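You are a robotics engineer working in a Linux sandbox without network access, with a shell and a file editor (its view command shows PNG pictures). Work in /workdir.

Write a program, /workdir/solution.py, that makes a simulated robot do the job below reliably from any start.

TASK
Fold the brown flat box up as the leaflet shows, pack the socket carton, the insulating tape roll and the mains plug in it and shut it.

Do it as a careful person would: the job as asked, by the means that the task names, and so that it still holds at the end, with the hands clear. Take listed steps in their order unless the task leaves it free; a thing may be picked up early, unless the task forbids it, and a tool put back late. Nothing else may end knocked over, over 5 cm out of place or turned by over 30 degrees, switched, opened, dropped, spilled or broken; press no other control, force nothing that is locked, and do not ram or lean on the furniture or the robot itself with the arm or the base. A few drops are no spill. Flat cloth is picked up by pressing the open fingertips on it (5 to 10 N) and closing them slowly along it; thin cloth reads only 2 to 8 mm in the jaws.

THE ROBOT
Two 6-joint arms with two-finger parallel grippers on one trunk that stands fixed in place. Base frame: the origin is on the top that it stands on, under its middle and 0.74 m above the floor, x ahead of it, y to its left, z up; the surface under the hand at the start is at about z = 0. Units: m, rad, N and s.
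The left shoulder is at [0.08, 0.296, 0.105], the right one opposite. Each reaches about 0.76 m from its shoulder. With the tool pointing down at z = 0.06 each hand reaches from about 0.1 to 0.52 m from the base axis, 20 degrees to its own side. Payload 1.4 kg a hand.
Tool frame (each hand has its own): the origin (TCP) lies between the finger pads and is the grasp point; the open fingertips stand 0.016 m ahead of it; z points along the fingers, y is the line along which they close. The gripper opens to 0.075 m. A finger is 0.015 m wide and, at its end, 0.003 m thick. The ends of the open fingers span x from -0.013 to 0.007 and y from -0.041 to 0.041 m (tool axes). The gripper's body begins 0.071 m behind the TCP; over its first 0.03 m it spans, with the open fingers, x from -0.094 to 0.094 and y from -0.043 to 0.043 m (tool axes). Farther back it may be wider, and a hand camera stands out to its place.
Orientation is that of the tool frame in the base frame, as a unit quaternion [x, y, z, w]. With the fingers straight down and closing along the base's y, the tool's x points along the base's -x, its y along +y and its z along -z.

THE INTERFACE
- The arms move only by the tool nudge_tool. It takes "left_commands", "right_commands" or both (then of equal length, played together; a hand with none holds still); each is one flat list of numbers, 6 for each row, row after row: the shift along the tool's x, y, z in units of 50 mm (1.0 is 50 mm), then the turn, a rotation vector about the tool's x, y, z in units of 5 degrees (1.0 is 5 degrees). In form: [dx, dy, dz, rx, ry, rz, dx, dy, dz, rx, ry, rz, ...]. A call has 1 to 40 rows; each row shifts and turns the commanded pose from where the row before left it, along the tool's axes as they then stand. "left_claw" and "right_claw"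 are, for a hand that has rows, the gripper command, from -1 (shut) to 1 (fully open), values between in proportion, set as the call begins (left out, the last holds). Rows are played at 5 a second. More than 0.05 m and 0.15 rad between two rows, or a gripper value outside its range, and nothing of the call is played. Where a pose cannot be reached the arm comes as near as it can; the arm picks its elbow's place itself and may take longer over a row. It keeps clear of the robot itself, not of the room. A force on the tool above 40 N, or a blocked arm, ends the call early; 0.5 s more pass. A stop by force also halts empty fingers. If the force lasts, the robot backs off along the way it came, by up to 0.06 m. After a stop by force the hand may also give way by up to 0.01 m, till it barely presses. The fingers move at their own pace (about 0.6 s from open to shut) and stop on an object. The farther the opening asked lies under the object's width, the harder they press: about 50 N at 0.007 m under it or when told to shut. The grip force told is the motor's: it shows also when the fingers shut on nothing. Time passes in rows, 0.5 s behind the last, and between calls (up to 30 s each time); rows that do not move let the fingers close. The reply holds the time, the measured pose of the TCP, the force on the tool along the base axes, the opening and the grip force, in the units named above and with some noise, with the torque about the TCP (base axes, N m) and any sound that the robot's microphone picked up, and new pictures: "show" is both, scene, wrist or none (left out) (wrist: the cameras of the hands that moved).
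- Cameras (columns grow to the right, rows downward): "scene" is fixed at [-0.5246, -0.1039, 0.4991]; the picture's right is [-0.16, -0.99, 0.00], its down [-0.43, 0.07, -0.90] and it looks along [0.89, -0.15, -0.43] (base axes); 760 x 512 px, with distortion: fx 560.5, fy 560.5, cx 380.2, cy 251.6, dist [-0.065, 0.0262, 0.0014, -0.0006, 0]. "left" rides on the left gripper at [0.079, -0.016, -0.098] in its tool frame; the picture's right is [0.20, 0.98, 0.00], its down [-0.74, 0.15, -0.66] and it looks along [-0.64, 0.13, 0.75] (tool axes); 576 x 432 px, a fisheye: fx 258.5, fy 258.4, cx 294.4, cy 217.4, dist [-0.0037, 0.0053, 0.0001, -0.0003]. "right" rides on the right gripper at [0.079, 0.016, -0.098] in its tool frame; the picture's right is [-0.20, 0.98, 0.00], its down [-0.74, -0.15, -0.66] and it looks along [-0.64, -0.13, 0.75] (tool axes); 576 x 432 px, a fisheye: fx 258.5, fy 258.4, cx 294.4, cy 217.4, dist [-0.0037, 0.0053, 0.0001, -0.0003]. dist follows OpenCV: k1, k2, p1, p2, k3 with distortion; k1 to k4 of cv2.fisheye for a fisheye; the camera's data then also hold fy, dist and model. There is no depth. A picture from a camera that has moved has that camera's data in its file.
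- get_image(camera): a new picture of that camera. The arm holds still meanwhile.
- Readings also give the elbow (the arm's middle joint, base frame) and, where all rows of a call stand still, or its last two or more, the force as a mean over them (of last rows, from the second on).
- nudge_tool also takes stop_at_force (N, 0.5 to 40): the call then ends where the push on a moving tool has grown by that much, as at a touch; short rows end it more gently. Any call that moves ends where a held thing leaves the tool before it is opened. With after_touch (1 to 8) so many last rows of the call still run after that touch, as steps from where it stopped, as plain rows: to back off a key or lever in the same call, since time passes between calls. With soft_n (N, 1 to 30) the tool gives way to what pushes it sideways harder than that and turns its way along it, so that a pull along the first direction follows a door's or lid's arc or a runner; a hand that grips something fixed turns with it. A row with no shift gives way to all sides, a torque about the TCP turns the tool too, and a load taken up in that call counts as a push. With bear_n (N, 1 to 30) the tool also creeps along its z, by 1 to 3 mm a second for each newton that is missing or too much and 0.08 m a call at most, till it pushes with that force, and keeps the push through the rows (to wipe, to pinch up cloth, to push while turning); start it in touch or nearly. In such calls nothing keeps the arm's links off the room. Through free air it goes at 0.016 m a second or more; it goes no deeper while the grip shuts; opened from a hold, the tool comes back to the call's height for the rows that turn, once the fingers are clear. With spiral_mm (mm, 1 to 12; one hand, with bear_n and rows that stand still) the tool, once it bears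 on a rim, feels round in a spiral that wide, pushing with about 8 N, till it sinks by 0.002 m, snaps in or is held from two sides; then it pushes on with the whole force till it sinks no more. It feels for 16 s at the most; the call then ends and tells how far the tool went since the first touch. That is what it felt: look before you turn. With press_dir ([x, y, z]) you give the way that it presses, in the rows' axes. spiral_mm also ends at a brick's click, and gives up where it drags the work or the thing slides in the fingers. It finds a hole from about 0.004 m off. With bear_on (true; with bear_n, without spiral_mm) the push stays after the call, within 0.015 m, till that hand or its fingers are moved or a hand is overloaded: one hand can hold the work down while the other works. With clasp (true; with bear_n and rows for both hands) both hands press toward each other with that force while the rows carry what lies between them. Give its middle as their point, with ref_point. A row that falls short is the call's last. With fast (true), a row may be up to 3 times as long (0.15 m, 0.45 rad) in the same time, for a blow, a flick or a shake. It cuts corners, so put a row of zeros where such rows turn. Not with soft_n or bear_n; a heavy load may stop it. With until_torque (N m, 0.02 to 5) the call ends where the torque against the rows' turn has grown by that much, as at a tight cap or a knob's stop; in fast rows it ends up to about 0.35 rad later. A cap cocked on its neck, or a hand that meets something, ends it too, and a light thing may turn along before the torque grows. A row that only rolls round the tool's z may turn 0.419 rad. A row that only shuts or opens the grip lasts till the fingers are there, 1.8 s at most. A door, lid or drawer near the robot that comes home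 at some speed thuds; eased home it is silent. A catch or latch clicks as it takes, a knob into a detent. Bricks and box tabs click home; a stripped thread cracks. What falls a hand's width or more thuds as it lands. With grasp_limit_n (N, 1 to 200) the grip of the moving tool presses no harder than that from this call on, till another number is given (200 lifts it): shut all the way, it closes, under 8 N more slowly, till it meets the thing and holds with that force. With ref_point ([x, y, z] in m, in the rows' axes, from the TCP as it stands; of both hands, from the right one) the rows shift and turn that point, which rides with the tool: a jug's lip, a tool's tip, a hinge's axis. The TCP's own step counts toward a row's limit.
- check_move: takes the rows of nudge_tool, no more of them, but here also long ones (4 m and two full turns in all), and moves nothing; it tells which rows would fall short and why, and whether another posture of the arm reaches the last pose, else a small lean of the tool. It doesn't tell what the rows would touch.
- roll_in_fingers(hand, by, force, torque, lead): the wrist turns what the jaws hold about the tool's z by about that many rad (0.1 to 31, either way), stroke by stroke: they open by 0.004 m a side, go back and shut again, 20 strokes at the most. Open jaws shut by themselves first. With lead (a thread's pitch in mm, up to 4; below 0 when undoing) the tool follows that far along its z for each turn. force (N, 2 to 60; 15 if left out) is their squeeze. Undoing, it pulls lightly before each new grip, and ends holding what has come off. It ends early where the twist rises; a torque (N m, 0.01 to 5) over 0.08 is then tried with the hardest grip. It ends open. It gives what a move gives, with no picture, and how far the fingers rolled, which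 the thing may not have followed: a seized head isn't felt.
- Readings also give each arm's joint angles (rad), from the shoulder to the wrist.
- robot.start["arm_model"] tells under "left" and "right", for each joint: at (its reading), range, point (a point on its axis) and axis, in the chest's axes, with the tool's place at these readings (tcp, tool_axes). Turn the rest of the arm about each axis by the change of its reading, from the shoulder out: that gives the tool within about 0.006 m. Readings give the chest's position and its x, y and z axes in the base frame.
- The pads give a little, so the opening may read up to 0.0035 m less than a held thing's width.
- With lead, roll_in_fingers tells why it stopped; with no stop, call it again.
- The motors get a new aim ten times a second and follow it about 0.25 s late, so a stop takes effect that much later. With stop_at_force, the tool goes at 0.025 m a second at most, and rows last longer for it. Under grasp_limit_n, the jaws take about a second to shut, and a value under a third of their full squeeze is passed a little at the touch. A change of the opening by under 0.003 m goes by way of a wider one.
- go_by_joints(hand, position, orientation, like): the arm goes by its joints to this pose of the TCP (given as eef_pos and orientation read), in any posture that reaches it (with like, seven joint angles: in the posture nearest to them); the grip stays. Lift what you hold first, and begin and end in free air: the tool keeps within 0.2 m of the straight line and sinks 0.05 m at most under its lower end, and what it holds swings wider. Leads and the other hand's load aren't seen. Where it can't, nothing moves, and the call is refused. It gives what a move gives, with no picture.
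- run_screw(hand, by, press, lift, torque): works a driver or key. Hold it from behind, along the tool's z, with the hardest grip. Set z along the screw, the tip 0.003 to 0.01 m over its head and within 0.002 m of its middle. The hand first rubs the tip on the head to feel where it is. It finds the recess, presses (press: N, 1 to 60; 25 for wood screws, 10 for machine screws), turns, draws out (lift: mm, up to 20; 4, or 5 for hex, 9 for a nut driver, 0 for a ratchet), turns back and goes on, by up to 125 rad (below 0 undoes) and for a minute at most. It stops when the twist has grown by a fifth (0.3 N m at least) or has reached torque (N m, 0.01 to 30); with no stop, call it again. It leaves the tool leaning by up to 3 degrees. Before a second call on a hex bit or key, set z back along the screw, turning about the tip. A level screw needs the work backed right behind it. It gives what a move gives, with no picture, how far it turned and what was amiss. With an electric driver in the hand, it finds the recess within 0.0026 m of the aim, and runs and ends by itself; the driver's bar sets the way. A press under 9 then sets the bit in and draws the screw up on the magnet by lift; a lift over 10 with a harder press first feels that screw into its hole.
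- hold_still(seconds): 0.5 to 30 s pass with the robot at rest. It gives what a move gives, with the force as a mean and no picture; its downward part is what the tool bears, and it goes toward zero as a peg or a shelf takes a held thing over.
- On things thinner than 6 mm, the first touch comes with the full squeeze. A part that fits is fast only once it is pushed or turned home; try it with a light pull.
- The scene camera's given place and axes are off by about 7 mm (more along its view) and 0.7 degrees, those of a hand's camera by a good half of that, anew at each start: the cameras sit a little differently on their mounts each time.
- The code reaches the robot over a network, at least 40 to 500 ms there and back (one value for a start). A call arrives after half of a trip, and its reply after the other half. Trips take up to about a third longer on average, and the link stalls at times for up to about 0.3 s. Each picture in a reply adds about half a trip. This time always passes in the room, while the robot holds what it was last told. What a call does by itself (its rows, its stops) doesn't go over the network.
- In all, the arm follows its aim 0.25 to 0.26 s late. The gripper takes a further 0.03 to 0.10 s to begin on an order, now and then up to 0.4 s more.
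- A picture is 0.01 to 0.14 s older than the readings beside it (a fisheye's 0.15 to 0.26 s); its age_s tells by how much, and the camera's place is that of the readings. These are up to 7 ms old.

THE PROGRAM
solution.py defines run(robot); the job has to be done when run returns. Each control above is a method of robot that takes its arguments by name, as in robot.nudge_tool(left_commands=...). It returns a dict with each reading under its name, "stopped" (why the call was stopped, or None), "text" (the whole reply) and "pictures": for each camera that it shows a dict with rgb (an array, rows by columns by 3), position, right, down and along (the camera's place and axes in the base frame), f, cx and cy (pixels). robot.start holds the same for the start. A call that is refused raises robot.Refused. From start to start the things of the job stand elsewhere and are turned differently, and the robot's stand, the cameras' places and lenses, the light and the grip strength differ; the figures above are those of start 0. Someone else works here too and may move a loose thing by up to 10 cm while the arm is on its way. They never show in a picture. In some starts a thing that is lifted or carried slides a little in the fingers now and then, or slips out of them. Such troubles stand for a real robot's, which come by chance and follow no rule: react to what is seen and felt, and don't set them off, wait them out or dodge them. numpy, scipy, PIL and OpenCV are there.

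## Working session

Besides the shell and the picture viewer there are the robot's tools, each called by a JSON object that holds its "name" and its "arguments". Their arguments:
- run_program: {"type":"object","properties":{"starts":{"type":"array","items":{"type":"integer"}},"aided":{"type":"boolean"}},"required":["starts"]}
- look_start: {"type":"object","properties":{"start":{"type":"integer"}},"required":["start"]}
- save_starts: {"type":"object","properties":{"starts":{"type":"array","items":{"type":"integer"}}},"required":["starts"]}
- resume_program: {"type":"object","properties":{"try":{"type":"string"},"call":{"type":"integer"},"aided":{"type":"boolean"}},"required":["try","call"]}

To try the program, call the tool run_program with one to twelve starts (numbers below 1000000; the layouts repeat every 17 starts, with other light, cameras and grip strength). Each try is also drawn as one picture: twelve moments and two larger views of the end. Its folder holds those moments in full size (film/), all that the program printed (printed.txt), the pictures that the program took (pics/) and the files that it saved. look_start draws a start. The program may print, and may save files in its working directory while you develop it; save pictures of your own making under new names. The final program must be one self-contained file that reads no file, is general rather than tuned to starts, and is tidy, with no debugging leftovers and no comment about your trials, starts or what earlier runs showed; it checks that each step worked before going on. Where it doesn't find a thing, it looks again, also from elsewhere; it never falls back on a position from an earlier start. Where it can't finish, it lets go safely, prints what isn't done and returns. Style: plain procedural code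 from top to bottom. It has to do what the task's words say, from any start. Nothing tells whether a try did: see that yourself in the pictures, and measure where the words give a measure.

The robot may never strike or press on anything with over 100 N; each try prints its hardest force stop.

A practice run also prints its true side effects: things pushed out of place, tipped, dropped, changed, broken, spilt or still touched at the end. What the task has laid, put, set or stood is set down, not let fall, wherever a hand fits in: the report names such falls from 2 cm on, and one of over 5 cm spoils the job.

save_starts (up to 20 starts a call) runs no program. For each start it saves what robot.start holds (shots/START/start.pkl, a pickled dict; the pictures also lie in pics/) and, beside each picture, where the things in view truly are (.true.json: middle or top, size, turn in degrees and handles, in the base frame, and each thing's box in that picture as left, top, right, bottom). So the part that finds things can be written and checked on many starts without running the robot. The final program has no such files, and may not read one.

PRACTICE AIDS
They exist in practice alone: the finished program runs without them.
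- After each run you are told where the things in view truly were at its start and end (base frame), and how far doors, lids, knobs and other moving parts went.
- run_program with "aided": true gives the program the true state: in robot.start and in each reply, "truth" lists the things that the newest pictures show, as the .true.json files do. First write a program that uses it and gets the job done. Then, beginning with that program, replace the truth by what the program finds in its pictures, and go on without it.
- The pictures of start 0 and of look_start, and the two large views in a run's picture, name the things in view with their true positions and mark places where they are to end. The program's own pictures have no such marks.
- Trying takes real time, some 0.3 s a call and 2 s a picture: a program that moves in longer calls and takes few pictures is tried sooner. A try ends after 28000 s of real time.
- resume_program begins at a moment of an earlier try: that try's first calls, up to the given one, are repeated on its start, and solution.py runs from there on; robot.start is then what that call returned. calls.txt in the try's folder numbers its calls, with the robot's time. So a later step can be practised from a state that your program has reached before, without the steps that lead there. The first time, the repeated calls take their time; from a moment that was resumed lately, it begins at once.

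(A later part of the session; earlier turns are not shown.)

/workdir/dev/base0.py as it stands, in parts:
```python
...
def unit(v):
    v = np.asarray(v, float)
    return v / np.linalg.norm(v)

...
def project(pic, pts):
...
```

{"name": "run_program", "arguments": {"starts": [0], "aided": true}}

```text
start 0: the program ran to its end; ended at 14 s after 13 calls; force stops 0; side effects: none; picture: runs/003_start0/film.png
truly, at the start (base frame, m): brown flat box middle [0.294, -0.321, 0.002], turned -137.0 degrees; socket carton middle [0.055, -0.102, 0.013], turned 111.0 degrees; brown flat box inside top [0.295, -0.322, 0.003], turned -137.0 degrees; insulating tape roll middle [0.526, -0.588, 0.009], turned 90.0 degrees; mains plug middle [0.586, -0.346, 0.01], turned 153.0 degrees; brown flat box left back ear middle [0.435, -0.304, 0.002], turned to 0.0 degrees (shut 90.0, open 0.0); brown flat box left side middle [0.378, -0.243, 0.002], turned to 0.0 degrees (shut 90.0, open 0.0); brown flat box back wall middle [0.352, -0.382, 0.002], turned to -0.0 degrees (shut 90.0, open 0.0); brown flat box left lid wing middle [0.483, -0.372, 0.002], turned to 0.0 degrees (shut 90.0, open 0.0); brown flat box left front ear middle [0.319, -0.18, 0.002], turned to -0.0 degrees (shut 90.0, open 0.0); brown flat box lid middle [0.405, -0.44, 0.002], turned to -0.0 degrees (shut 90.0, open 0.0); brown flat box front wall middle [0.237, -0.259, 0.002], turned to -0.0 degrees (shut 90.0, open 0.0); brown flat box wall top middle [0.219, -0.24, 0.002], turned to -0.0 degrees (shut 90.0, open 0.0); brown flat box lid flap middle [0.456, -0.495, 0.002], turned to 0.0 degrees (shut 90.0, open 0.0); brown flat box right back ear middle [0.268, -0.46, 0.002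], turned to 0.0 degrees (shut 90.0, open 0.0); brown flat box inner wall middle [0.202, -0.221, 0.002], turned to 0.0 degrees (shut 90.0, open 0.0)
truly, at the end (base frame, m): brown flat box middle [0.294, -0.321, 0.002], turned -137.0 degrees; socket carton middle [0.055, -0.102, 0.013], turned 111.0 degrees; brown flat box inside top [0.295, -0.322, 0.003], turned -137.0 degrees; insulating tape roll middle [0.526, -0.588, 0.009], turned 90.0 degrees; mains plug middle [0.586, -0.346, 0.01], turned 153.0 degrees; brown flat box left side middle [0.378, -0.243, 0.002], turned to 0.0 degrees (shut 90.0, open 0.0); brown flat box left back ear middle [0.435, -0.304, 0.002], turned to 0.0 degrees (shut 90.0, open 0.0); brown flat box left front ear middle [0.319, -0.18, 0.002], turned to -0.0 degrees (shut 90.0, open 0.0); brown flat box back wall middle [0.352, -0.382, 0.002], turned to -0.0 degrees (shut 90.0, open 0.0); brown flat box left lid wing middle [0.483, -0.372, 0.002], turned to 0.0 degrees (shut 90.0, open 0.0); brown flat box front wall middle [0.237, -0.259, 0.002], turned to -0.0 degrees (shut 90.0, open 0.0); brown flat box lid middle [0.405, -0.44, 0.002], turned to -0.0 degrees (shut 90.0, open 0.0); brown flat box wall top middle [0.219, -0.24, 0.002], turned to -0.0 degrees (shut 90.0, open 0.0); brown flat box inner wall middle [0.202, -0.221, 0.002], turned to 0.0 degrees (shut 90.0, open 0.0); leaflet middle [0.613, -0.128, 0.133], turned -53.0 degrees; brown flat box right side middle [0.211, -0.398, 0.002], turned to 0.0 degrees (shut 90.0, open 0.0)
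truly, parts that move: brown flat box left back ear turns from 90 (shut) to 0 (open) degrees: 0 at the start, 0 to 0 on the way, 0 at the end; brown flat box left side turns from 90 (shut) to 0 (open) degrees: 0 at the start, 0 to 0 on the way, 0 at the end; brown flat box back wall turns from 90 (shut) to 0 (open) degrees: -0 at the start, -0 to -0 on the way, -0 at the end; brown flat box left lid wing turns from 90 (shut) to 0 (open) degrees: 0 at the start, 0 to 0 on the way, 0 at the end; brown flat box left front ear turns from 90 (shut) to 0 (open) degrees: -0 at the start, -0 to -0 on the way, -0 at the end; brown flat box lid turns from 90 (shut) to 0 (open) degrees: -0 at the start, -0 to -0 on the way, -0 at the end; brown flat box front wall turns from 90 (shut) to 0 (open) degrees: -0 at the start, -0 to -0 on the way, -0 at the end; brown flat box wall top turns from 90 (shut) to 0 (open) degrees: -0 at the start, -0 to -0 on the way, -0 at the end
, 0.009], 'size': [0.057, 0.057, 0.017], 'yaw': 90.0, 'tilt': 0, 'foot_top_z': [0.0, 0.017]}, {'name': 'mains plug', 'centre': [0.586, -0.346, 0.01], 'size': [0.051, 0.036, 0.02], 'yaw': 153.0, 'tilt': 0, 'foot_top_z': [0.0, 0.02]}, {'name': 'brown flat box left side', 'centre': [0.378, -0.243, 0.002], 'moves': 'turns', 'axis': [0.68, -0.73, 0.0], 'pivot': [0.361, -0.258, 0.002], 'now': 0.0, 'shut_open': [90.0, 0.0]}, {'name': 'brown flat box left back ear', 'centre': [0.435, -0.304, 0.002], 'handles': [[0.441, -0.325, 0.002]], 'moves': 'turns', 'axis': [-0.73, -0.68, 0.0], 'pivot': [0.418, -0.285, 0.002], 'now': 0.0, 'shut_open': [90.0, 0.0]}, {'name': 'brown flat box left front ear', 'centre': [0.319, -0.18, 0.002], 'handles': [[0.297, -0.17, 0.002]], 'moves': 'turns', 'axis': [0.73, 0.68, 0.0], 'pivot': [0.339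, -0.2, 0.002], 'now': -0.0, 'shut_open': [90.0, 0.0]}, {'name': 'brown flat box back wall', 'centre': [0.352, -0.382, 0.002], 'moves': 'turns', 'axis': [-0.73, -0.68, 0.0], 'pivot': [0.336, -0.366, 0.002], 'now': -0.0, 'shut_open': [90.0, 0.0]}, {'name': 'brown flat box left lid wing', 'centre': [0.483, -0.372, 0.002], 'handles': [[0.499, -0.371, 0.002]], 'moves': 'turns', 'axis': [0.68, -0.73, 0.0], 'pivot': [0.469, -0.381, 0.002], 'now': 0.0, 'shut_open': [90.0, 0.0]}, {'name': 'brown flat box front wall', 'centre': [0.237, -0.259, 0.002], 'moves': 'turns', 'axis': [0.73, 0.68, 0.0], 'pivot': [0.252, -0.276, 0.002], 'now': -0.0, 'shut_open': [90.0, 0.0]}, {'name': 'brown flat box lid', 'centre': [0.405, -0.44, 0.002], 'moves': 'turns', 'axis': [-0.73, -0.68, 0.0], 'pivot': [0.367, -0.399, 0.002], 'now': -0.0, 'shut_open': [90.0, 0.0]}, {'name': 'brown flat box wall top', 'centre': [0.219, -0.24, 0.002], 'moves': 'turns', 'axis': [0.73, 0.68, 0.0], 'pivot': [0.222, -0.243, 0.002], 'now': -0.0, 'shut_open': [90.0, 0.0]}, {'name': 'brown flat box inner wall', 'centre': [0.202, -0.221, 0.002], 'handles': [[0.192, -0.211, 0.002]], 'moves': 'turns', 'axis': [0.73, 0.68, 0.0], 'pivot': [0.217, -0.238, 0.002], 'now': 0.0, 'shut_open': [90.0, 0.0]}, {'name': 'leaflet', 'centre': [0.613, -0.128, 0.133], 'size': [0.42, 0.193, 0.265], 'yaw': -53.0, 'tilt': 0, 'foot_top_z': [0.0, 0.265]}, {'name': 'brown flat box right side', 'centre': [0.211, -0.398, 0.002], 'moves': 'turns', 'axis': [-0.68, 0.73, 0.0], 'pivot': [0.227, -0.383, 0.002], 'now': 0.0, 'shut_open': [90.0, 0.0]}], 'pictures': {}}
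dict_keys(['stopped', 'text', 'taken', 'truth', 'pictures']) taken
```

```bash
cd /workdir; ls -R runs/003_start0; cut -c1-500 runs/003_start0/printed.txt; cut -c1-200 runs/003_start0/calls.txt;  python3 -c "
import json,pickle
for s in list(range(17,35))+[51,68]:
    T={}
    for c in ['scene','left','right']:
        for t in json.load(open(f'shots/{s}/pics/000_{c}.true.json'))['things']: T[t['name']]=t
    d=pickle.load(open(f'shots/{s}/start.pkl','rb'))
    print(s,s%17,d['pictures']['scene']['position'],d['pictures']['scene']['f'],d['pictures']['scene']['rgb'].shape,d['pictures']['left']['f'],d['pictures']['left']['rgb'].shape,[(t['centre'][:2],t['yaw']) for n,t in T.items() if n in ('brown flat box','socket carton')])
"
```

```text
runs/003_start0:
calls.txt
film
film.png
pics
printed.txt
solution.py

runs/003_start0/film:
00_0s.png
01_0s.png
02_5s.png
03_5s.png
04_5s.png
05_10s.png
06_10s.png
07_13s.png
08_13s.png
09_13s.png
10_14s.png
11_14s.png

runs/003_start0/pics:
000_left.json
000_left.png
000_right.json
000_right.png
000_scene.json
000_scene.png
005_right.json
005_right.png
008_right.json
008_right.png
010_right.json
010_right.png
013_right.json
013_right.png
015_scene.json
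015_scene.png
['Refused', 'start']
dict_keys(['stopped', 'text', 'time', 'left_eef_pos', 'left_orientation', 'left_ft_force', 'left_wrist_torque', 'left_opening', 'left_grasp_force', 'left_joint angles', 'left_elbow', 'right_eef_pos', 'right_orientation', 'right_ft_force', 'right_wrist_torque', 'right_opening', 'right_grasp_force', 'right_joint angles', 'right_elbow', 'chest position', 'chest axes', 'truth', 'pictures', 'arm_model'])
0.8 [0.4001, -0.2958, 0.1176] [0.5, 0.4, -0.7]
1.6 [0.4001, -0.2958, 0.1176] [0.9, 0.1, -0.4]
2.4 [0.4001, -0.2958, 0.1176] [0.3, 0.2, 0.0]
time: 2.4
left_eef_pos: [0.3874, 0.2201, 0.1312]
left_orientation: [0.0, 1.0, -0.002, -0.011]
left_ft_force: [-0.5, 0.2, -0.2]
left_mean force: [0.13, -0.18, -0.15]
left_wrist_torque: [-0.01, -0.01, -0.04]
left_opening: 0.075
left_grasp_force: 0.0
left_joint angles: [0.208, 0.449, 0.0, 1.255, 1.461, 1.562, 0.208]
left_elbow: [0.188, 0.2715, 0.3414]
right_eef_pos: [0.4001, -0.2958, 0.1176]
right_orientation: [0.0, 1.0, 0.004, -0.01]
right_ft_force: [0.3, 0.2, 0.0]
right_mean force: [-0.11, 0.02, 0.24]
right_wrist_torque: [0.0, 0.01, 0.01]
right_opening: 0.0752
right_grasp_force: 0.0
right_joint angles: [0.007, 0.461, 0.0, 1.288, 1.412, 1.562, 0.007]
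right_elbow: [0.1956, -0.2977, 0.3424]
right joints allow a turn about the tool's z of: [2.094, -2.094]
chest position: [0.0, 0.0, 0.1051]
chest axes: [[1.0, 0.0, 0.0], [0.0, 1.0, 0.0], [0.0, 0.0, 1.0]]
dict_keys(['stopped', 'text', 'time', 'left_eef_pos', 'left_orientation', 'left_ft_force', 'left_mean force', 'left_wrist_torque', 'left_opening', 'left_grasp_force', 'left_joint angles', 'left_elbow', 'right_eef_pos', 'right_orientation', 'right_ft_force', 'right_mean force', 'right_wrist_torque', 'right_opening', 'right_grasp_force', 'right_joint angles', 'right_elbow', "right joints allow a turn about the tool's z of", 'chest position', 'chest axes', 'truth', 'pictures'])
{'stopped': None, 'text': 'every row is in reach', 'every row is in reach': '', 'truth': [{'name': 'brown flat box', 'centre': [0.294, -0.321, 0.002], 'size': [0.183, 0.123, 0.003], 'yaw': -137.0, 'tilt': 0, 'foot_top_z': [0.0, 0.003]}, {'name': 'socket carton', 'centre': [0.055, -0.102, 0.013], 'size': [0.056, 0.034, 0.026], 'yaw': 111.0, 'tilt': 0, 'foot_top_z': [0.0, 0.026]}, {'name': 'brown flat box inside', 'top': [0.295, -0.322, 0.003], 'size': [0.156, 0.086], 'yaw': -137.0}, {'name': 'ins
5.0 [ 0.36 -0.29  0.2 ] [ 0.0002 -0.0001 -0.0008] [ 0.0071  0.6358 -0.2033] [3.0, 0.5, 1.7] [-0.047, -0.12, 0.0, 1.67, 1.152, 1.3, -0.503]
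['brown flat box', 'socket carton', 'brown flat box inside', 'insulating tape roll', 'mains plug', 'brown flat box left side', 'brown flat box left back ear', 'brown flat box back wall', 'brown flat box left front ear', 'brown flat box front wall', 'brown flat box wall top', 'brown flat box left lid wing', 'brown flat box lid', 'brown flat box inner wall', 'brown flat box right side', 'brown flat box right back ear']
{'stopped': None, 'text': 'every row is in reach', 'every row is in reach': '', 'truth': [{'name': 'brown flat box', 'centre': [0.294, -0.321, 0.002], 'size': [0.183, 0.123, 0.003], 'yaw': -137.0, 'tilt': 0, 'foot_top_z': [0.0, 0.003]}, {'name': 'socket carton', 'centre': [0.055, -0.102, 0.013], 'size': [0.056, 0.034, 0.026], 'yaw': 111.0, 'tilt': 0, 'foot_top_z': [0.0, 0.026]}, {'name': 'brown flat box inside', 'top': [0.295, -0.322, 0.003], 'size': [0.156, 0.086], 'yaw': -137.0}, {'name': 'ins
7.7 [ 0.4  -0.27  0.2 ] [ 0.0005 -0.0012  0.0001] [-0.0901 -0.0917 -0.5065] [4.6, -1.0, 2.4] [-0.009, 0.065, 0.0, 1.482, 1.208, 1.21, -0.716]
['brown flat box', 'socket carton', 'insulating tape roll', 'mains plug', 'brown flat box left side', 'brown flat box left back ear', 'brown flat box back wall', 'brown flat box left front ear', 'brown flat box left lid wing', 'brown flat box front wall', 'brown flat box lid', 'brown flat box wall top', 'leaflet', 'brown flat box inner wall', 'brown flat box right side', 'brown flat box right back ear']
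{'stopped': None, 'text': 'every row is in reach', 'every row is in reach': '', 'truth': [{'name': 'brown flat box', 'centre': [0.294, -0.321, 0.002], 'size': [0.183, 0.123, 0.003], 'yaw': -137.0, 'tilt': 0, 'foot_top_z': [0.0, 0.003]}, {'name': 'socket carton', 'centre': [0.055, -0.102, 0.013], 'size': [0.056, 0.034, 0.026], 'yaw': 111.0, 'tilt': 0, 'foot_top_z': [0.0, 0.026]}, {'name': 'insulating tape roll', 'centre': [0.526, -0.588, 0.009], 'size': [0.057, 0.057, 0.017], 'yaw': 90.0, 'tilt':
10.4 [ 0.45 -0.22  0.22] [0.0006 0.0004 0.0005] [ 0.2172 -0.6935  0.3813] [-5.7, -1.2, -4.2] [0.157, 0.377, 0.0, 0.993, 1.4, 1.316, -0.586]
['brown flat box', 'socket carton', 'insulating tape roll', 'mains plug', 'brown flat box left side', 'leaflet', 'brown flat box left back ear', 'brown flat box left front ear', 'brown flat box left lid wing', 'brown flat box back wall', 'brown flat box front wall', 'brown flat box lid', 'brown flat box wall top', 'brown flat box inner wall', 'brown flat box lid flap', 'brown flat box right side']
{'stopped': None, 'text': 'every row is in reach', 'every row is in reach': '', 'truth': [{'name': 'brown flat box', 'centre': [0.294, -0.321, 0.002], 'size': [0.183, 0.123, 0.003], 'yaw': -137.0, 'tilt': 0, 'foot_top_z': [0.0, 0.003]}, {'name': 'socket carton', 'centre': [0.055, -0.102, 0.013], 'size': [0.056, 0.034, 0.026], 'yaw': 111.0, 'tilt': 0, 'foot_top_z': [0.0, 0.026]}, {'name': 'insulating tape roll', 'centre': [0.526, -0.588, 0.009], 'size': [0.057, 0.057, 0.017], 'yaw': 90.0, 'tilt':
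13.2 [ 0.4  -0.27  0.13] [-0.0015  0.0002  0.0001] [-0.3473  0.5382 -0.4973] [4.6, 0.8, 2.2] [0.03, 0.087, 0.0, 1.716, 1.019, 1.285, -0.7]
['brown flat box', 'socket carton', 'brown flat box inside', 'insulating tape roll', 'mains plug', 'brown flat box left side', 'brown flat box left back ear', 'brown flat box back wall', 'brown flat box left front ear', 'brown flat box left lid wing', 'brown flat box front wall', 'brown flat box lid', 'brown flat box wall top', 'brown flat box inner wall', 'leaflet', 'brown flat box right side']
{'stopped': None, 'text': 'right hand would fall short: row 1 (row 1: joint 2 at its end (1 is at the shoulder); short by 0.456 m and 0.0 rad; no clear posture reaches the last pose from here)', 'right hand would fall short': 'row 1 (row 1: joint 2 at its end (1 is at the shoulder); short by 0.456 m and 0.0 rad; no clear posture reaches the last pose from here)', 'truth': [{'name': 'brown flat box', 'centre': [0.294, -0.321, 0.002], 'size': [0.183, 0.123, 0.003], 'yaw': -137.0, 'tilt': 0, 'foot_
dict_keys(['stopped', 'text', 'taken', 'truth', 'pictures']) taken
1 0.8 s nudge_tool
2 1.6 s nudge_tool
3 2.4 s nudge_tool
4 2.4 s check_move
5 5.0 s nudge_tool
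6 5.1 s check_move
7 7.7 s nudge_tool
8 7.8 s check_move
9 10.4 s nudge_tool
10 10.7 s check_move
11 13.2 s nudge_tool
12 13.3 s check_move
13 13.4 s get_image
17 0 [ 0.2355 -1.1467  1.1472] 648.1 (512, 760, 3) 258.5 (432, 576, 3) [([0.294, -0.321], -137.0), ([0.055, -0.102], 111.0)]
18 1 [0.4263 0.0704 1.0705] 490.8 (512, 760, 3) 258.5 (432, 576, 3) [([0.314, -0.151], 103.0), ([0.248, -0.394], 76.0)]
19 2 [ 0.5114 -0.158   0.9897] 513.6 (512, 760, 3) 258.5 (432, 576, 3) [([0.275, -0.038], 93.0), ([0.197, -0.431], -90.0)]
20 3 [ 0.4185 -0.071   1.402 ] 648.1 (512, 760, 3) 258.5 (432, 576, 3) [([0.225, 0.318], 107.0), ([0.234, 0.068], -99.0)]
21 4 [ 0.3222 -0.0884  1.0368] 534.5 (512, 760, 3) 258.5 (432, 576, 3) [([0.195, -0.051], 129.0), ([0.341, -0.213], 111.0)]
22 5 [ 0.58   -0.0271  1.4539] 648.1 (512, 760, 3) 258.5 (432, 576, 3) [([0.339, -0.148], 90.0), ([0.392, -0.334], -153.0)]
23 6 [0.4629 0.124  1.0401] 538.8 (512, 760, 3) 258.5 (432, 576, 3) [([0.25, -0.032], 114.0), ([0.262, -0.412], -134.0)]
24 7 [0.3787 0.0321 1.0468] 490.4 (512, 760, 3) 258.5 (432, 576, 3) [([0.168, -0.098], 78.0), ([0.299, -0.312], 133.0)]
25 8 [0.2665 0.2057 1.0445] 500.2 (512, 760, 3) 258.5 (432, 576, 3) [([0.198, -0.221], 85.0)]
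26 9 [0.5365 0.0192 1.0052] 402.6 (512, 760, 3) 258.5 (432, 576, 3) [([0.188, 0.106], 110.0), ([0.336, -0.192], -35.0)]
27 10 [0.487  0.1271 1.057 ] 496.2 (512, 760, 3) 258.5 (432, 576, 3) [([0.28, -0.146], 73.0), ([0.315, -0.39], 136.0)]
28 11 [0.5131 0.2251 1.0009] 532.6 (512, 760, 3) 258.5 (432, 576, 3) [([0.273, 0.204], 95.0), ([0.267, -0.154], -86.0)]
29 12 [ 0.4778 -0.3012  1.0298] 440.5 (512, 760, 3) 258.5 (432, 576, 3) [([0.181, -0.052], 85.0), ([0.279, -0.362], 116.0)]
30 13 [0.5353 0.4832 0.7472] 648.1 (512, 760, 3) 258.5 (432, 576, 3) [([0.319, -0.14], 98.0), ([0.152, -0.427], -103.0)]
31 14 [0.4258 0.0913 1.0601] 434.8 (512, 760, 3) 258.5 (432, 576, 3) [([0.207, -0.06], 110.0), ([0.289, -0.295], -96.0)]
32 15 [0.5025 0.0228 1.1065] 578.1 (512, 760, 3) 258.5 (432, 576, 3) [([0.337, -0.258], 77.0), ([0.132, -0.431], 152.0)]
33 16 [0.4246 0.0564 1.092 ] 460.1 (512, 760, 3) 258.5 (432, 576, 3) [([0.221, 0.243], 66.0), ([0.254, 0.011], -166.0)]
34 0 [ 0.3473 -1.1769  1.1281] 648.1 (512, 760, 3) 258.5 (432, 576, 3) [([0.294, -0.321], -137.0), ([0.055, -0.102], 111.0)]
51 0 [ 0.4818 -1.5252  0.5508] 648.1 (512, 760, 3) 258.5 (432, 576, 3) [([0.294, -0.321], -137.0), ([0.055, -0.102], 111.0)]
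68 0 [-1.3292  0.5022  1.3691] 648.1 (512, 760, 3) 258.5 (432, 576, 3) [([0.294, -0.321], -137.0), ([0.055, -0.102], 111.0)]
```

```bash
cd /workdir; cat > dev/tools.py <<'E'
import sys,json,pickle,glob,os
sys.path.insert(0,'/workdir/dev')
from base0 import *
from PIL import Image
def load(path):
    path=path.replace('.png','')
    p=json.load(open(path+'.json'))
    for k in ('position','right','down','along','dist'): p[k]=np.array(p[k],float)
    p['rgb']=np.array(Image.open(path+'.png').convert('RGB'))
    return p
def rect(p,o,ex,ey,w,h,res):
    X,Y=np.meshgrid(np.arange(0,w,res),np.arange(0,h,res))
    P=np.array(o)+X.ravel()[:,None]*np.array(ex)+Y.ravel()[:,None]*np.array(ey)
    uv=project(p,P).astype(np.float32).reshape(*X.shape,2)
    return cv2.remap(p['rgb'],uv[...,0],uv[...,1],cv2.INTER_CUBIC)
def save(im,n='a'): Image.fromarray(im).save(f'/workdir/v/{n}.png')
E
python3 - <<'E'
import sys; sys.path.insert(0,'/workdir/dev')
from tools import *
p=load('runs/003_start0/pics/010_right')
a=np.array([0.4101,-0.0371,0]);b=np.array([0.6479,-0.369,0]);ex=unit(b-a);n=np.array([-ex[1],ex[0],0])
up=unit(n*0.0965+np.array([0,0,.265]))
im=rect(p,a+up*0.33-ex*0.03,ex,-up,0.48,0.36,0.0004)
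save(im)
E
```

```text
(no output)
```

View /workdir/v/a.png

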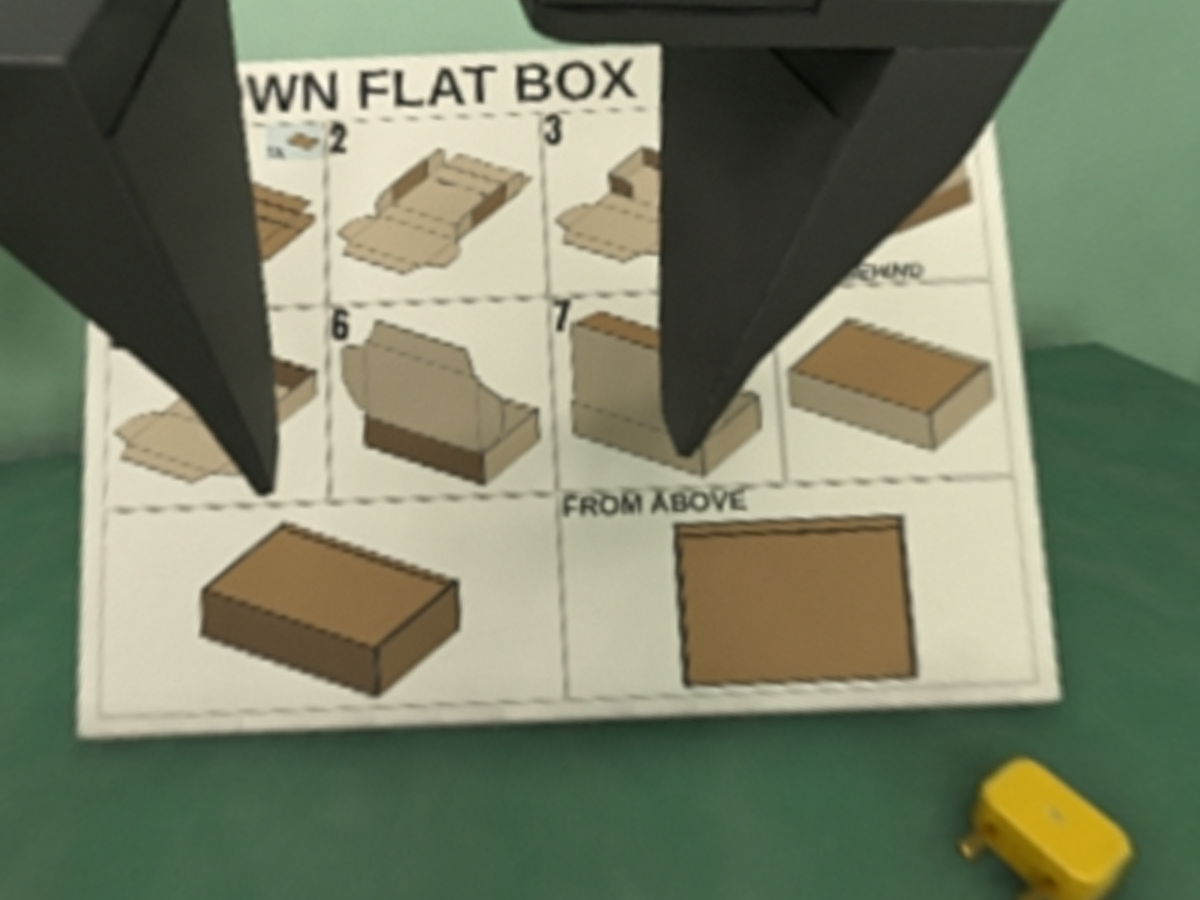

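```bash
cd /workdir; python3 - <<'E'
import sys; sys.path.insert(0,'/workdir/dev')
from tools import *
a=Image.open('shots/5/pics/000_scene.png').crop((490,0,740,290)).resize((1000,1160),Image.LANCZOS).rotate(60,Image.BICUBIC,expand=True)
w,h=a.size
a.crop((w//2-520,h//2-400,w//2+520,h//2+330)).save('v/a.png')
E
```

```text
(no output)
```

View /workdir/v/a.png

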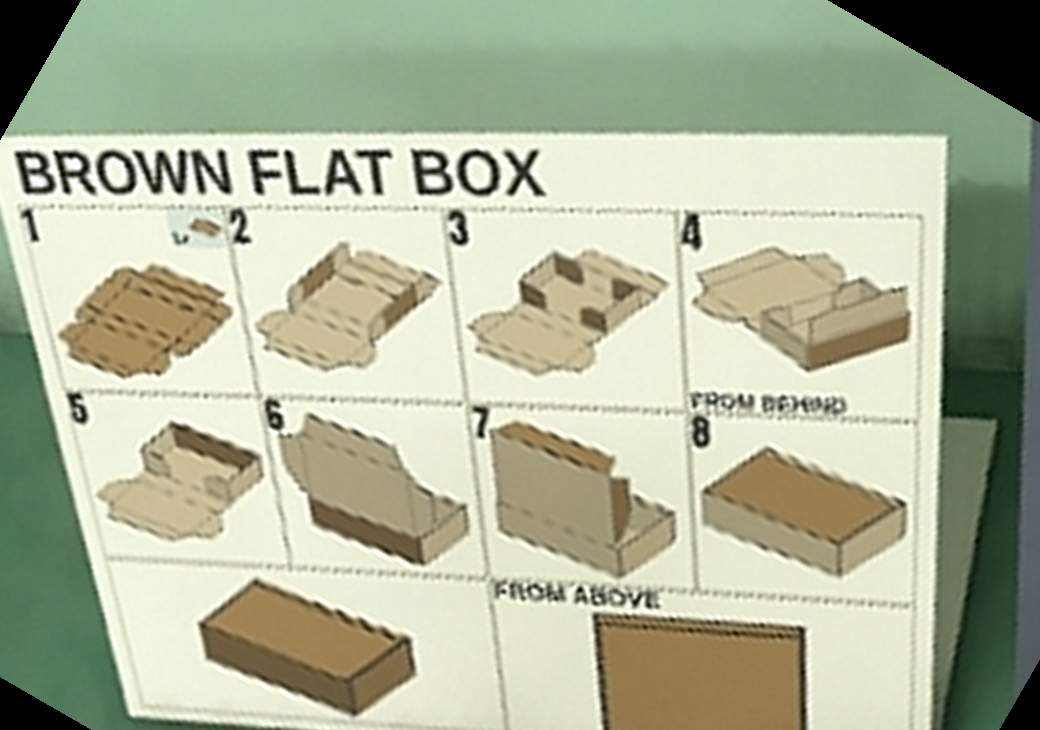

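View /workdir/runs/003_start0/film.png

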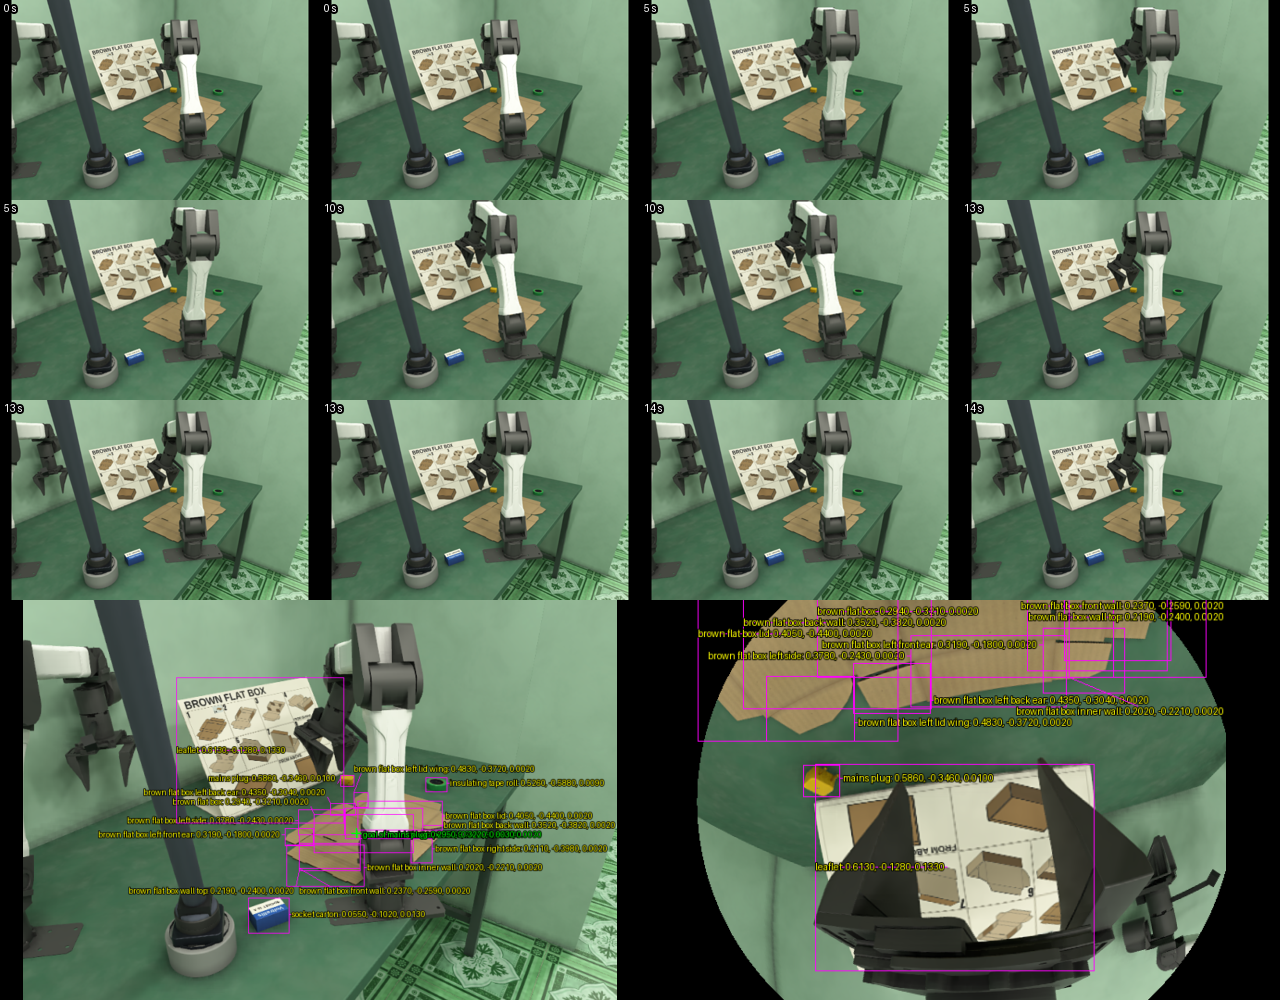

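```bash
cd /workdir; cat > dev/base1.py <<'E'

HANDS = ("left", "right")
DOWN = np.diag([-1.0, 1, -1])

def turn(axis, deg):
    return Rot.from_rotvec(unit(axis) * np.radians(deg)).as_matrix()
EX, EY, EZ = np.eye(3)

def pose_of(r, h):
    return np.array(r[h + "_eef_pos"]), Rot.from_quat(r[h + "_orientation"]).as_matrix()

def frame(z, x):
    z = unit(z)
    x = unit(np.asarray(x, float) - z * (z @ x))
    return np.array([x, np.cross(z, x), z]).T

class S:
    pass

def setup(robot):
    S.robot = robot
    S.r = robot.start
    S.cmd = {h: pose_of(S.r, h) for h in HANDS}

def play(paths, claws={}, **kw):
    args = dict(kw)
    for h, path in paths.items():
        p, R = S.cmd[h]
        rows = []
        for q, Q in path:
            rows += list(R.T @ (q - p) / 0.05) + list(np.degrees(Rot.from_matrix(R.T @ Q).as_rotvec()) / 5)
            p, R = q, Q
        args[h + "_commands"] = [float(v) for v in rows]
        if h in claws:
            args[h + "_claw"] = float(np.clip(claws[h] / 0.0375 - 1, -1, 1))
    S.r = S.robot.nudge_tool(**args)
    for h, path in paths.items():
        S.cmd[h] = path[-1] if not S.r["stopped"] else pose_of(S.r, h)
    if S.r["stopped"]:
        print("STOP", S.r["stopped"])
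    return S.r

def go(left=None, right=None, step=0.03, dturn=0.12, claws={}, **kw):
    goal = {h: g for h, g in (("left", left), ("right", right)) if g is not None}
    goal = {h: g if isinstance(g, list) else [g] for h, g in goal.items()}
    paths = {h: [] for h in goal}
    at = {h: S.cmd[h] for h in goal}
    for k in range(max(len(g) for g in goal.values())):
        n = 1
        seg = {}
        for h, g in goal.items():
            q, Q = g[min(k, len(g) - 1)]
            q = np.asarray(q, float)
            rv = Rot.from_matrix(at[h][1].T @ Q).as_rotvec()
            seg[h] = (q, Q, rv)
            n = max(n, int(np.ceil(np.linalg.norm(q - at[h][0]) / step - 1e-6)), int(np.ceil(np.linalg.norm(rv) / dturn)))
        for h, (q, Q, rv) in seg.items():
            p, R = at[h]
            paths[h] += [(p + (q - p) * i / n, R @ Rot.from_rotvec(rv * i / n).as_matrix()) for i in range(1, n + 1)]
            at[h] = (q, Q)
    n = len(next(iter(paths.values())))
    for i in range(0, n, 40):
        k2 = dict(kw)
        if i + 40 < n:
            k2.pop("show", None)
        r = play({h: p[i:i + 40] for h, p in paths.items()}, claws if i == 0 else {}, **k2)
        if r["stopped"]:
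            break
    return r

def tell(tag, hs=HANDS):
    r = S.r
    for h in hs:
        p, R = pose_of(r, h)
        print(tag, r["time"], h[0], np.round(p * 1000, 1), "err", np.round((p - S.cmd[h][0]) * 1000, 1), np.round(np.degrees(Rot.from_matrix(R @ S.cmd[h][1].T).as_rotvec()), 1), "F", r[h + "_ft_force"], "o", r[h + "_opening"])
E
cat > dev/exp.py <<'E'

def run(robot):
    setup(robot)
    # left camera looks toward -y
    RL = turn(EZ, -90) @ turn(EY, -50) @ DOWN
    go(left=([0.33, 0.06, 0.22], turn(EZ, -90) @ turn(EY, -70) @ DOWN), right=([0.30, -0.12, 0.10], DOWN), show="wrist"); tell("a")
    go(left=S.cmd["left"], right=([0.33, -0.10, 0.10], turn(EZ, -90) @ DOWN), show="wrist"); tell("b")
    go(left=S.cmd["left"], right=([0.33, -0.10, 0.10], turn(EZ, -90) @ DOWN), claws={"right": 0});
    robot.get_image(camera="left"); robot.get_image(camera="right")
    go(right=([0.30, -0.12, 0.03], DOWN)); tell("c", ["right"])
    for z in (0.022, 0.018, 0.014, 0.010, 0.006, 0.002):
        go(right=([0.30, -0.12, z], DOWN)); tell("z%.3f" % z, ["right"])
    for k in range(3):
        go(right=S.cmd["right"]); tell("still", ["right"])
    robot.hold_still(seconds=5)
    go(right=S.cmd["right"]); tell("still", ["right"])
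    go(right=([0.30, -0.12, 0.05], DOWN)); tell("up", ["right"])
    go(right=S.cmd["right"]); tell("still", ["right"])
    go(right=([0.30, -0.12, 0.0], DOWN), step=0.004, stop_at_force=6); tell("touch", ["right"])
    print(S.r["text"])
    go(right=S.cmd["right"]); tell("still", ["right"])
    go(right=([0.30, -0.12, 0.05], DOWN)); tell("up", ["right"])
    go(right=([0.30, -0.12, 0.024], DOWN)); tell("dn", ["right"])
    play({"right": [S.cmd["right"]] * 10}, bear_n=8, bear_on=True); tell("bear", ["right"])
    print(S.r["text"])
    go(left=S.cmd["left"]); tell("other", ["right"])
    go(right=([0.30, -0.12, 0.05], DOWN)); tell("up", ["right"])
E
cat dev/base0.py dev/base1.py dev/exp.py > solution.py
```

```text
(no output)
```

{"name": "run_program", "arguments": {"starts": [2]}}

```text
start 2: the program ran to its end; ended at 36 s after 26 calls; force stops 0; side effects: none; picture: runs/004_start2/film.png
truly, at the start (base frame, m): brown flat box middle [0.275, -0.038, 0.002], turned 93.0 degrees; socket carton middle [0.197, -0.431, 0.013], turned -90.0 degrees; brown flat box inside top [0.273, -0.038, 0.003], turned 93.0 degrees; insulating tape roll middle [0.09, 0.14, 0.009], turned -172.0 degrees; mains plug middle [0.232, 0.222, 0.01], turned 81.0 degrees; brown flat box left front ear middle [0.367, -0.147, 0.002], turned to -0.0 degrees (shut 90.0, open 0.0); brown flat box left side middle [0.28, -0.152, 0.002], turned to 0.0 degrees (shut 90.0, open 0.0); brown flat box right front ear middle [0.356, 0.081, 0.002], turned to -0.0 degrees (shut 90.0, open 0.0); brown flat box left back ear middle [0.197, -0.155, 0.002], turned to 0.0 degrees (shut 90.0, open 0.0); brown flat box right side middle [0.269, 0.076, 0.002], turned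 to 0.0 degrees (shut 90.0, open 0.0); brown flat box wall top middle [0.385, -0.032, 0.002], turned to -0.0 degrees (shut 90.0, open 0.0); brown flat box inner wall middle [0.41, -0.031, 0.002], turned to -0.0 degrees (shut 90.0, open 0.0); brown flat box front wall middle [0.359, -0.033, 0.002], turned to -0.0 degrees (shut 90.0, open 0.0); brown flat box right back ear middle [0.186, 0.072, 0.002], turned to 0.0 degrees (shut 90.0, open 0.0); brown flat box left lid wing middle [0.114, -0.149, 0.002], turned to 0.0 degrees (shut 90.0, open 0.0); brown flat box back wall middle [0.191, -0.042, 0.002], turned to -0.0 degrees (shut 90.0, open 0.0)
truly, at the end (base frame, m): brown flat box middle [0.275, -0.038, 0.002], turned 93.0 degrees; socket carton middle [0.197, -0.431, 0.013], turned -90.0 degrees; brown flat box inside top [0.273, -0.038, 0.003], turned 93.0 degrees; insulating tape roll middle [0.09, 0.14, 0.009], turned -172.0 degrees; mains plug middle [0.232, 0.222, 0.01], turned 81.0 degrees; brown flat box left side middle [0.28, -0.152, 0.002], turned to 0.0 degrees (shut 90.0, open 0.0); brown flat box left front ear middle [0.367, -0.147, 0.002], turned to 0.0 degrees (shut 90.0, open 0.0); brown flat box front wall middle [0.359, -0.033, 0.002], turned to 0.0 degrees (shut 90.0, open 0.0); brown flat box left back ear middle [0.197, -0.155, 0.002], turned to 0.0 degrees (shut 90.0, open 0.0); brown flat box wall top middle [0.385, -0.032, 0.002], turned to -0.0 degrees (shut 90.0, open 0.0); brown flat box back wall middle [0.191, -0.042, 0.002], turned to 0.0 degrees (shut 90.0, open 0.0); brown flat box inner wall middle [0.41, -0.031, 0.002], turned to -0.0 degrees (shut 90.0, open 0.0); brown flat box left lid wing middle [0.114, -0.149, 0.002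], turned to 0.0 degrees (shut 90.0, open 0.0); brown flat box right side middle [0.269, 0.076, 0.002], turned to -0.0 degrees (shut 90.0, open 0.0); brown flat box lid middle [0.112, -0.046, 0.002], turned to -0.0 degrees (shut 90.0, open 0.0); brown flat box right front ear middle [0.356, 0.081, 0.002], turned to -0.0 degrees (shut 90.0, open 0.0)
truly, parts that move: brown flat box left front ear turns from 90 (shut) to 0 (open) degrees: -0 at the start, -0 to -0 on the way, 0 at the end; brown flat box left side turns from 90 (shut) to 0 (open) degrees: 0 at the start, 0 to 0 on the way, 0 at the end; brown flat box right front ear turns from 90 (shut) to 0 (open) degrees: -0 at the start, -0 to -0 on the way, -0 at the end; brown flat box left back ear turns from 90 (shut) to 0 (open) degrees: 0 at the start, 0 to 0 on the way, 0 at the end; brown flat box right side turns from 90 (shut) to 0 (open) degrees: 0 at the start, 0 to 0 on the way, -0 at the end; brown flat box wall top turns from 90 (shut) to 0 (open) degrees: -0 at the start, -0 to -0 on the way, -0 at the end; brown flat box inner wall turns from 90 (shut) to 0 (open) degrees: -0 at the start, -0 to -0 on the way, -0 at the end; brown flat box front wall turns from 90 (shut) to 0 (open) degrees: -0 at the start, -0 to -0 on the way, 0 at the end
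.0, -1.2, -0.4] o 0.0001
time: 29.6
left_eef_pos: [0.3307, 0.0604, 0.2204]
left_orientation: [0.578, 0.582, -0.403, 0.406]
left_ft_force: [-0.5, 0.0, -0.2]
left_wrist_torque: [-0.01, -0.01, 0.0]
left_opening: 0.0751
left_grasp_force: 0.1
left_joint angles: [0.351, -0.136, 0.0, 1.923, 0.593, 0.497, -0.744]
left_elbow: [0.0466, 0.3035, 0.3676]
right_eef_pos: [0.2998, -0.1236, 0.0202]
right_orientation: [-0.017, 1.0, 0.001, 0.0]
right_ft_force: [-1.0, -1.2, -0.4]
right_wrist_torque: [0.01, 0.04, -0.04]
right_opening: 0.0001
right_grasp_force: 41.1
right_joint angles: [0.559, 0.314, 0.0, 1.887, 0.941, 1.569, 0.527]
right_elbow: [0.1465, -0.2455, 0.3548]
right joints allow a turn about the tool's z of: [1.571, -2.793]
chest position: [0.0, -0.0002, 0.1051]
chest axes: [[1.0, 0.0, 0.0], [0.0, 1.0, 0.0], [0.0, 0.0, 1.0]]
stopped in row 11 (right hand): the force on the tool changed by as much as was asked; the commanded pose now lies on the row's line, as far along as the tool got
still 30.3 r [ 299.8 -123.6   20.1] err [ 0.   0.  -0.1] [0. 0. 0.] F [-0.2, -0.5, -0.2] o 0.0001
up 31.3 r [ 300.7 -120.3   48. ] err [ 0.7 -0.3 -2. ] [-0.1  0.2 -0.1] F [-0.6, -2.0, -1.6] o 0.0001
dn 32.0 r [ 299.5 -119.2   24.9] err [-0.5  0.8  0.9] [ 0.1 -0.1  0. ] F [1.7, 1.4, 1.5] o 0.0001
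bear 34.6 r [ 299.7 -118.6   18.9] err [-0.3  1.4 -5.1] [ 0.1 -0.1 -0.1] F [2.3, 0.8, 8.4] o 0.0001
time: 34.6
left_eef_pos: [0.3307, 0.0604, 0.2204]
left_orientation: [0.578, 0.582, -0.403, 0.406]
left_ft_force: [-0.5, 0.3, -0.6]
left_mean force: [-0.2, 0.12, -0.02]
left_wrist_torque: [0.01, -0.01, -0.02]
left_opening: 0.0751
left_grasp_force: 0.0
left_joint angles: [0.351, -0.136, 0.0, 1.923, 0.593, 0.496, -0.744]
left_elbow: [0.0466, 0.3035, 0.3676]
right_eef_pos: [0.2997, -0.1186, 0.0189]
right_orientation: [0.001, 1.0, 0.001, 0.001]
right_ft_force: [2.3, 0.8, 8.4]
right_mean force: [1.91, 0.56, 7.6]
right_still pressing with: 8
right_wrist_torque: [-0.03, 0.02, 0.01]
right_opening: 0.0001
right_grasp_force: 40.4
right_joint angles: [0.569, 0.319, 0.0, 1.883, 0.935, 1.569, 0.569]
right_elbow: [0.1456, -0.2446, 0.3565]
right joints allow a turn about the tool's z of: [1.396, -2.793]
chest position: [0.0, -0.0002, 0.1051]
chest axes: [[1.0, 0.0, 0.0001], [0.0, 1.0, 0.0], [-0.0001, 0.0, 1.0]]
other 35.3 r [ 299.6 -118.4   19. ] err [-0.4  1.6 -5. ] [ 0.3 -0.3 -0.1] F [3.4, 1.9, 9.4] o 0.0001
up 36.1 r [ 298.1 -118.6   28.2] err [ -1.9   1.4 -21.8] [-0.3  0.5 -0.2] F [-4.0, -3.7, -2.1] o 0.0001
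```

```bash
cd /workdir; grep -v '^left_\|^right_\|^chest' runs/004_start2/printed.txt | head -30; ls runs/004_start2/pics; python3 - <<'E'
import sys; sys.path.insert(0,'/workdir/dev')
from tools import *
fs=sorted(glob.glob('runs/004_start2/pics/*_left.png'))[1:]+sorted(glob.glob('runs/004_start2/pics/*_right.png'))[-1:]
ims=[np.array(Image.open(f).convert('RGB').rotate(180).resize((768,576),Image.LANCZOS)) for f in fs]
save(np.vstack([np.hstack(ims[:2]),np.hstack(ims[2:4])]))
E
```

```text
a 3.8 l [330.9  60.2 220.9] err [0.9 0.2 0.9] [ 0.1 -0.1  0.4] F [1.4, 1.4, 1.1] o 0.0751
a 3.8 r [ 299.2 -120.   100. ] err [-0.8  0.   0. ] [0.3 0.6 0.1] F [1.9, 0.6, 0.9] o 0.0751
b 7.2 l [330.9  60.3 220.8] err [0.9 0.3 0.8] [ 0.1 -0.   0.5] F [0.8, 0.4, 0.4] o 0.0751
b 7.2 r [ 330.6 -102.8   98.9] err [ 0.6 -2.8 -1.1] [-0.2  0.3  1.9] F [1.6, 1.0, -0.2] o 0.0751
c 12.1 r [ 300.9 -123.9   31.5] err [ 0.9 -3.9  1.5] [ 0.1 -0.2  1.5] F [-2.4, -0.7, 1.8] o 0.0001
z0.022 12.9 r [ 299.5 -123.8   23.9] err [-0.5 -3.8  1.9] [ 0.1 -0.2  1.7] F [0.9, -0.4, 1.4] o 0.0001
z0.018 13.6 r [ 300.3 -123.3   19.7] err [ 0.3 -3.3  1.7] [ 0.2 -0.2  1.7] F [3.3, 1.7, 1.1] o 0.0001
z0.014 14.4 r [ 300.5 -123.3   19.3] err [ 0.5 -3.3  5.3] [ 0.2 -0.2  1.7] F [3.1, 2.1, 5.2] o 0.0001
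z0.010 15.1 r [ 300.7 -123.4   19.1] err [ 0.7 -3.4  9.1] [ 0.2 -0.2  1.7] F [1.7, 2.0, 6.6] o 0.0001
z0.006 15.9 r [ 300.7 -123.4   18.9] err [ 0.7 -3.4 12.9] [ 0.2 -0.2  1.7] F [2.5, 1.4, 8.5] o 0.0001
z0.002 16.6 r [ 300.7 -123.4   18.7] err [ 0.7 -3.4 16.7] [ 0.2 -0.2  1.7] F [3.0, 1.4, 11.8] o 0.0001
still 17.4 r [ 300.7 -123.4   18.7] err [ 0.7 -3.4 16.7] [ 0.2 -0.2  1.7] F [2.2, 1.5, 11.9] o 0.0001
still 18.1 r [ 300.7 -123.4   18.7] err [ 0.7 -3.4 16.7] [ 0.2 -0.2  1.7] F [3.2, 0.7, 11.5] o 0.0001
still 18.9 r [ 300.7 -123.4   18.7] err [ 0.7 -3.4 16.7] [ 0.2 -0.2  1.7] F [2.8, 1.5, 10.9] o 0.0001
still 25.2 r [ 300.6 -123.4   18.7] err [ 0.6 -3.4 16.7] [ 0.2 -0.2  1.7] F [2.0, 0.9, 10.8] o 0.0001
up 26.1 r [ 301.1 -124.2   47.5] err [ 1.1 -4.2 -2.5] [-0.   0.2  1.7] F [-0.3, -0.3, -3.1] o 0.0001
still 26.9 r [ 301.4 -123.4   47.2] err [ 1.4 -3.4 -2.8] [-0.   0.1  1.8] F [0.6, 0.5, -1.2] o 0.0001
STOP stopped in row 11 (right hand): the force on the tool changed by as much as was asked; the commanded pose now lies on the row's line, as far along as the tool got
touch 29.6 r [ 299.8 -123.6   20.2] err [0. 0. 0.] [0. 0. 0.] F [-1.0, -1.2, -0.4] o 0.0001
time: 29.6
right joints allow a turn about the tool's z of: [1.571, -2.793]
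stopped in row 11 (right hand): the force on the tool changed by as much as was asked; the commanded pose now lies on the row's line, as far along as the tool got
still 30.3 r [ 299.8 -123.6   20.1] err [ 0.   0.  -0.1] [0. 0. 0.] F [-0.2, -0.5, -0.2] o 0.0001
up 31.3 r [ 300.7 -120.3   48. ] err [ 0.7 -0.3 -2. ] [-0.1  0.2 -0.1] F [-0.6, -2.0, -1.6] o 0.0001
dn 32.0 r [ 299.5 -119.2   24.9] err [-0.5  0.8  0.9] [ 0.1 -0.1  0. ] F [1.7, 1.4, 1.5] o 0.0001
bear 34.6 r [ 299.7 -118.6   18.9] err [-0.3  1.4 -5.1] [ 0.1 -0.1 -0.1] F [2.3, 0.8, 8.4] o 0.0001
time: 34.6
right joints allow a turn about the tool's z of: [1.396, -2.793]
other 35.3 r [ 299.6 -118.4   19. ] err [-0.4  1.6 -5. ] [ 0.3 -0.3 -0.1] F [3.4, 1.9, 9.4] o 0.0001
up 36.1 r [ 298.1 -118.6   28.2] err [ -1.9   1.4 -21.8] [-0.3  0.5 -0.2] F [-4.0, -3.7, -2.1] o 0.0001
000_left.json
000_left.png
000_right.json
000_right.png
000_scene.json
000_scene.png
001_left.json
001_left.png
001_right.json
001_right.png
002_left.json
002_left.png
002_right.json
002_right.png
005_left.json
005_left.png
006_right.json
006_right.png
```

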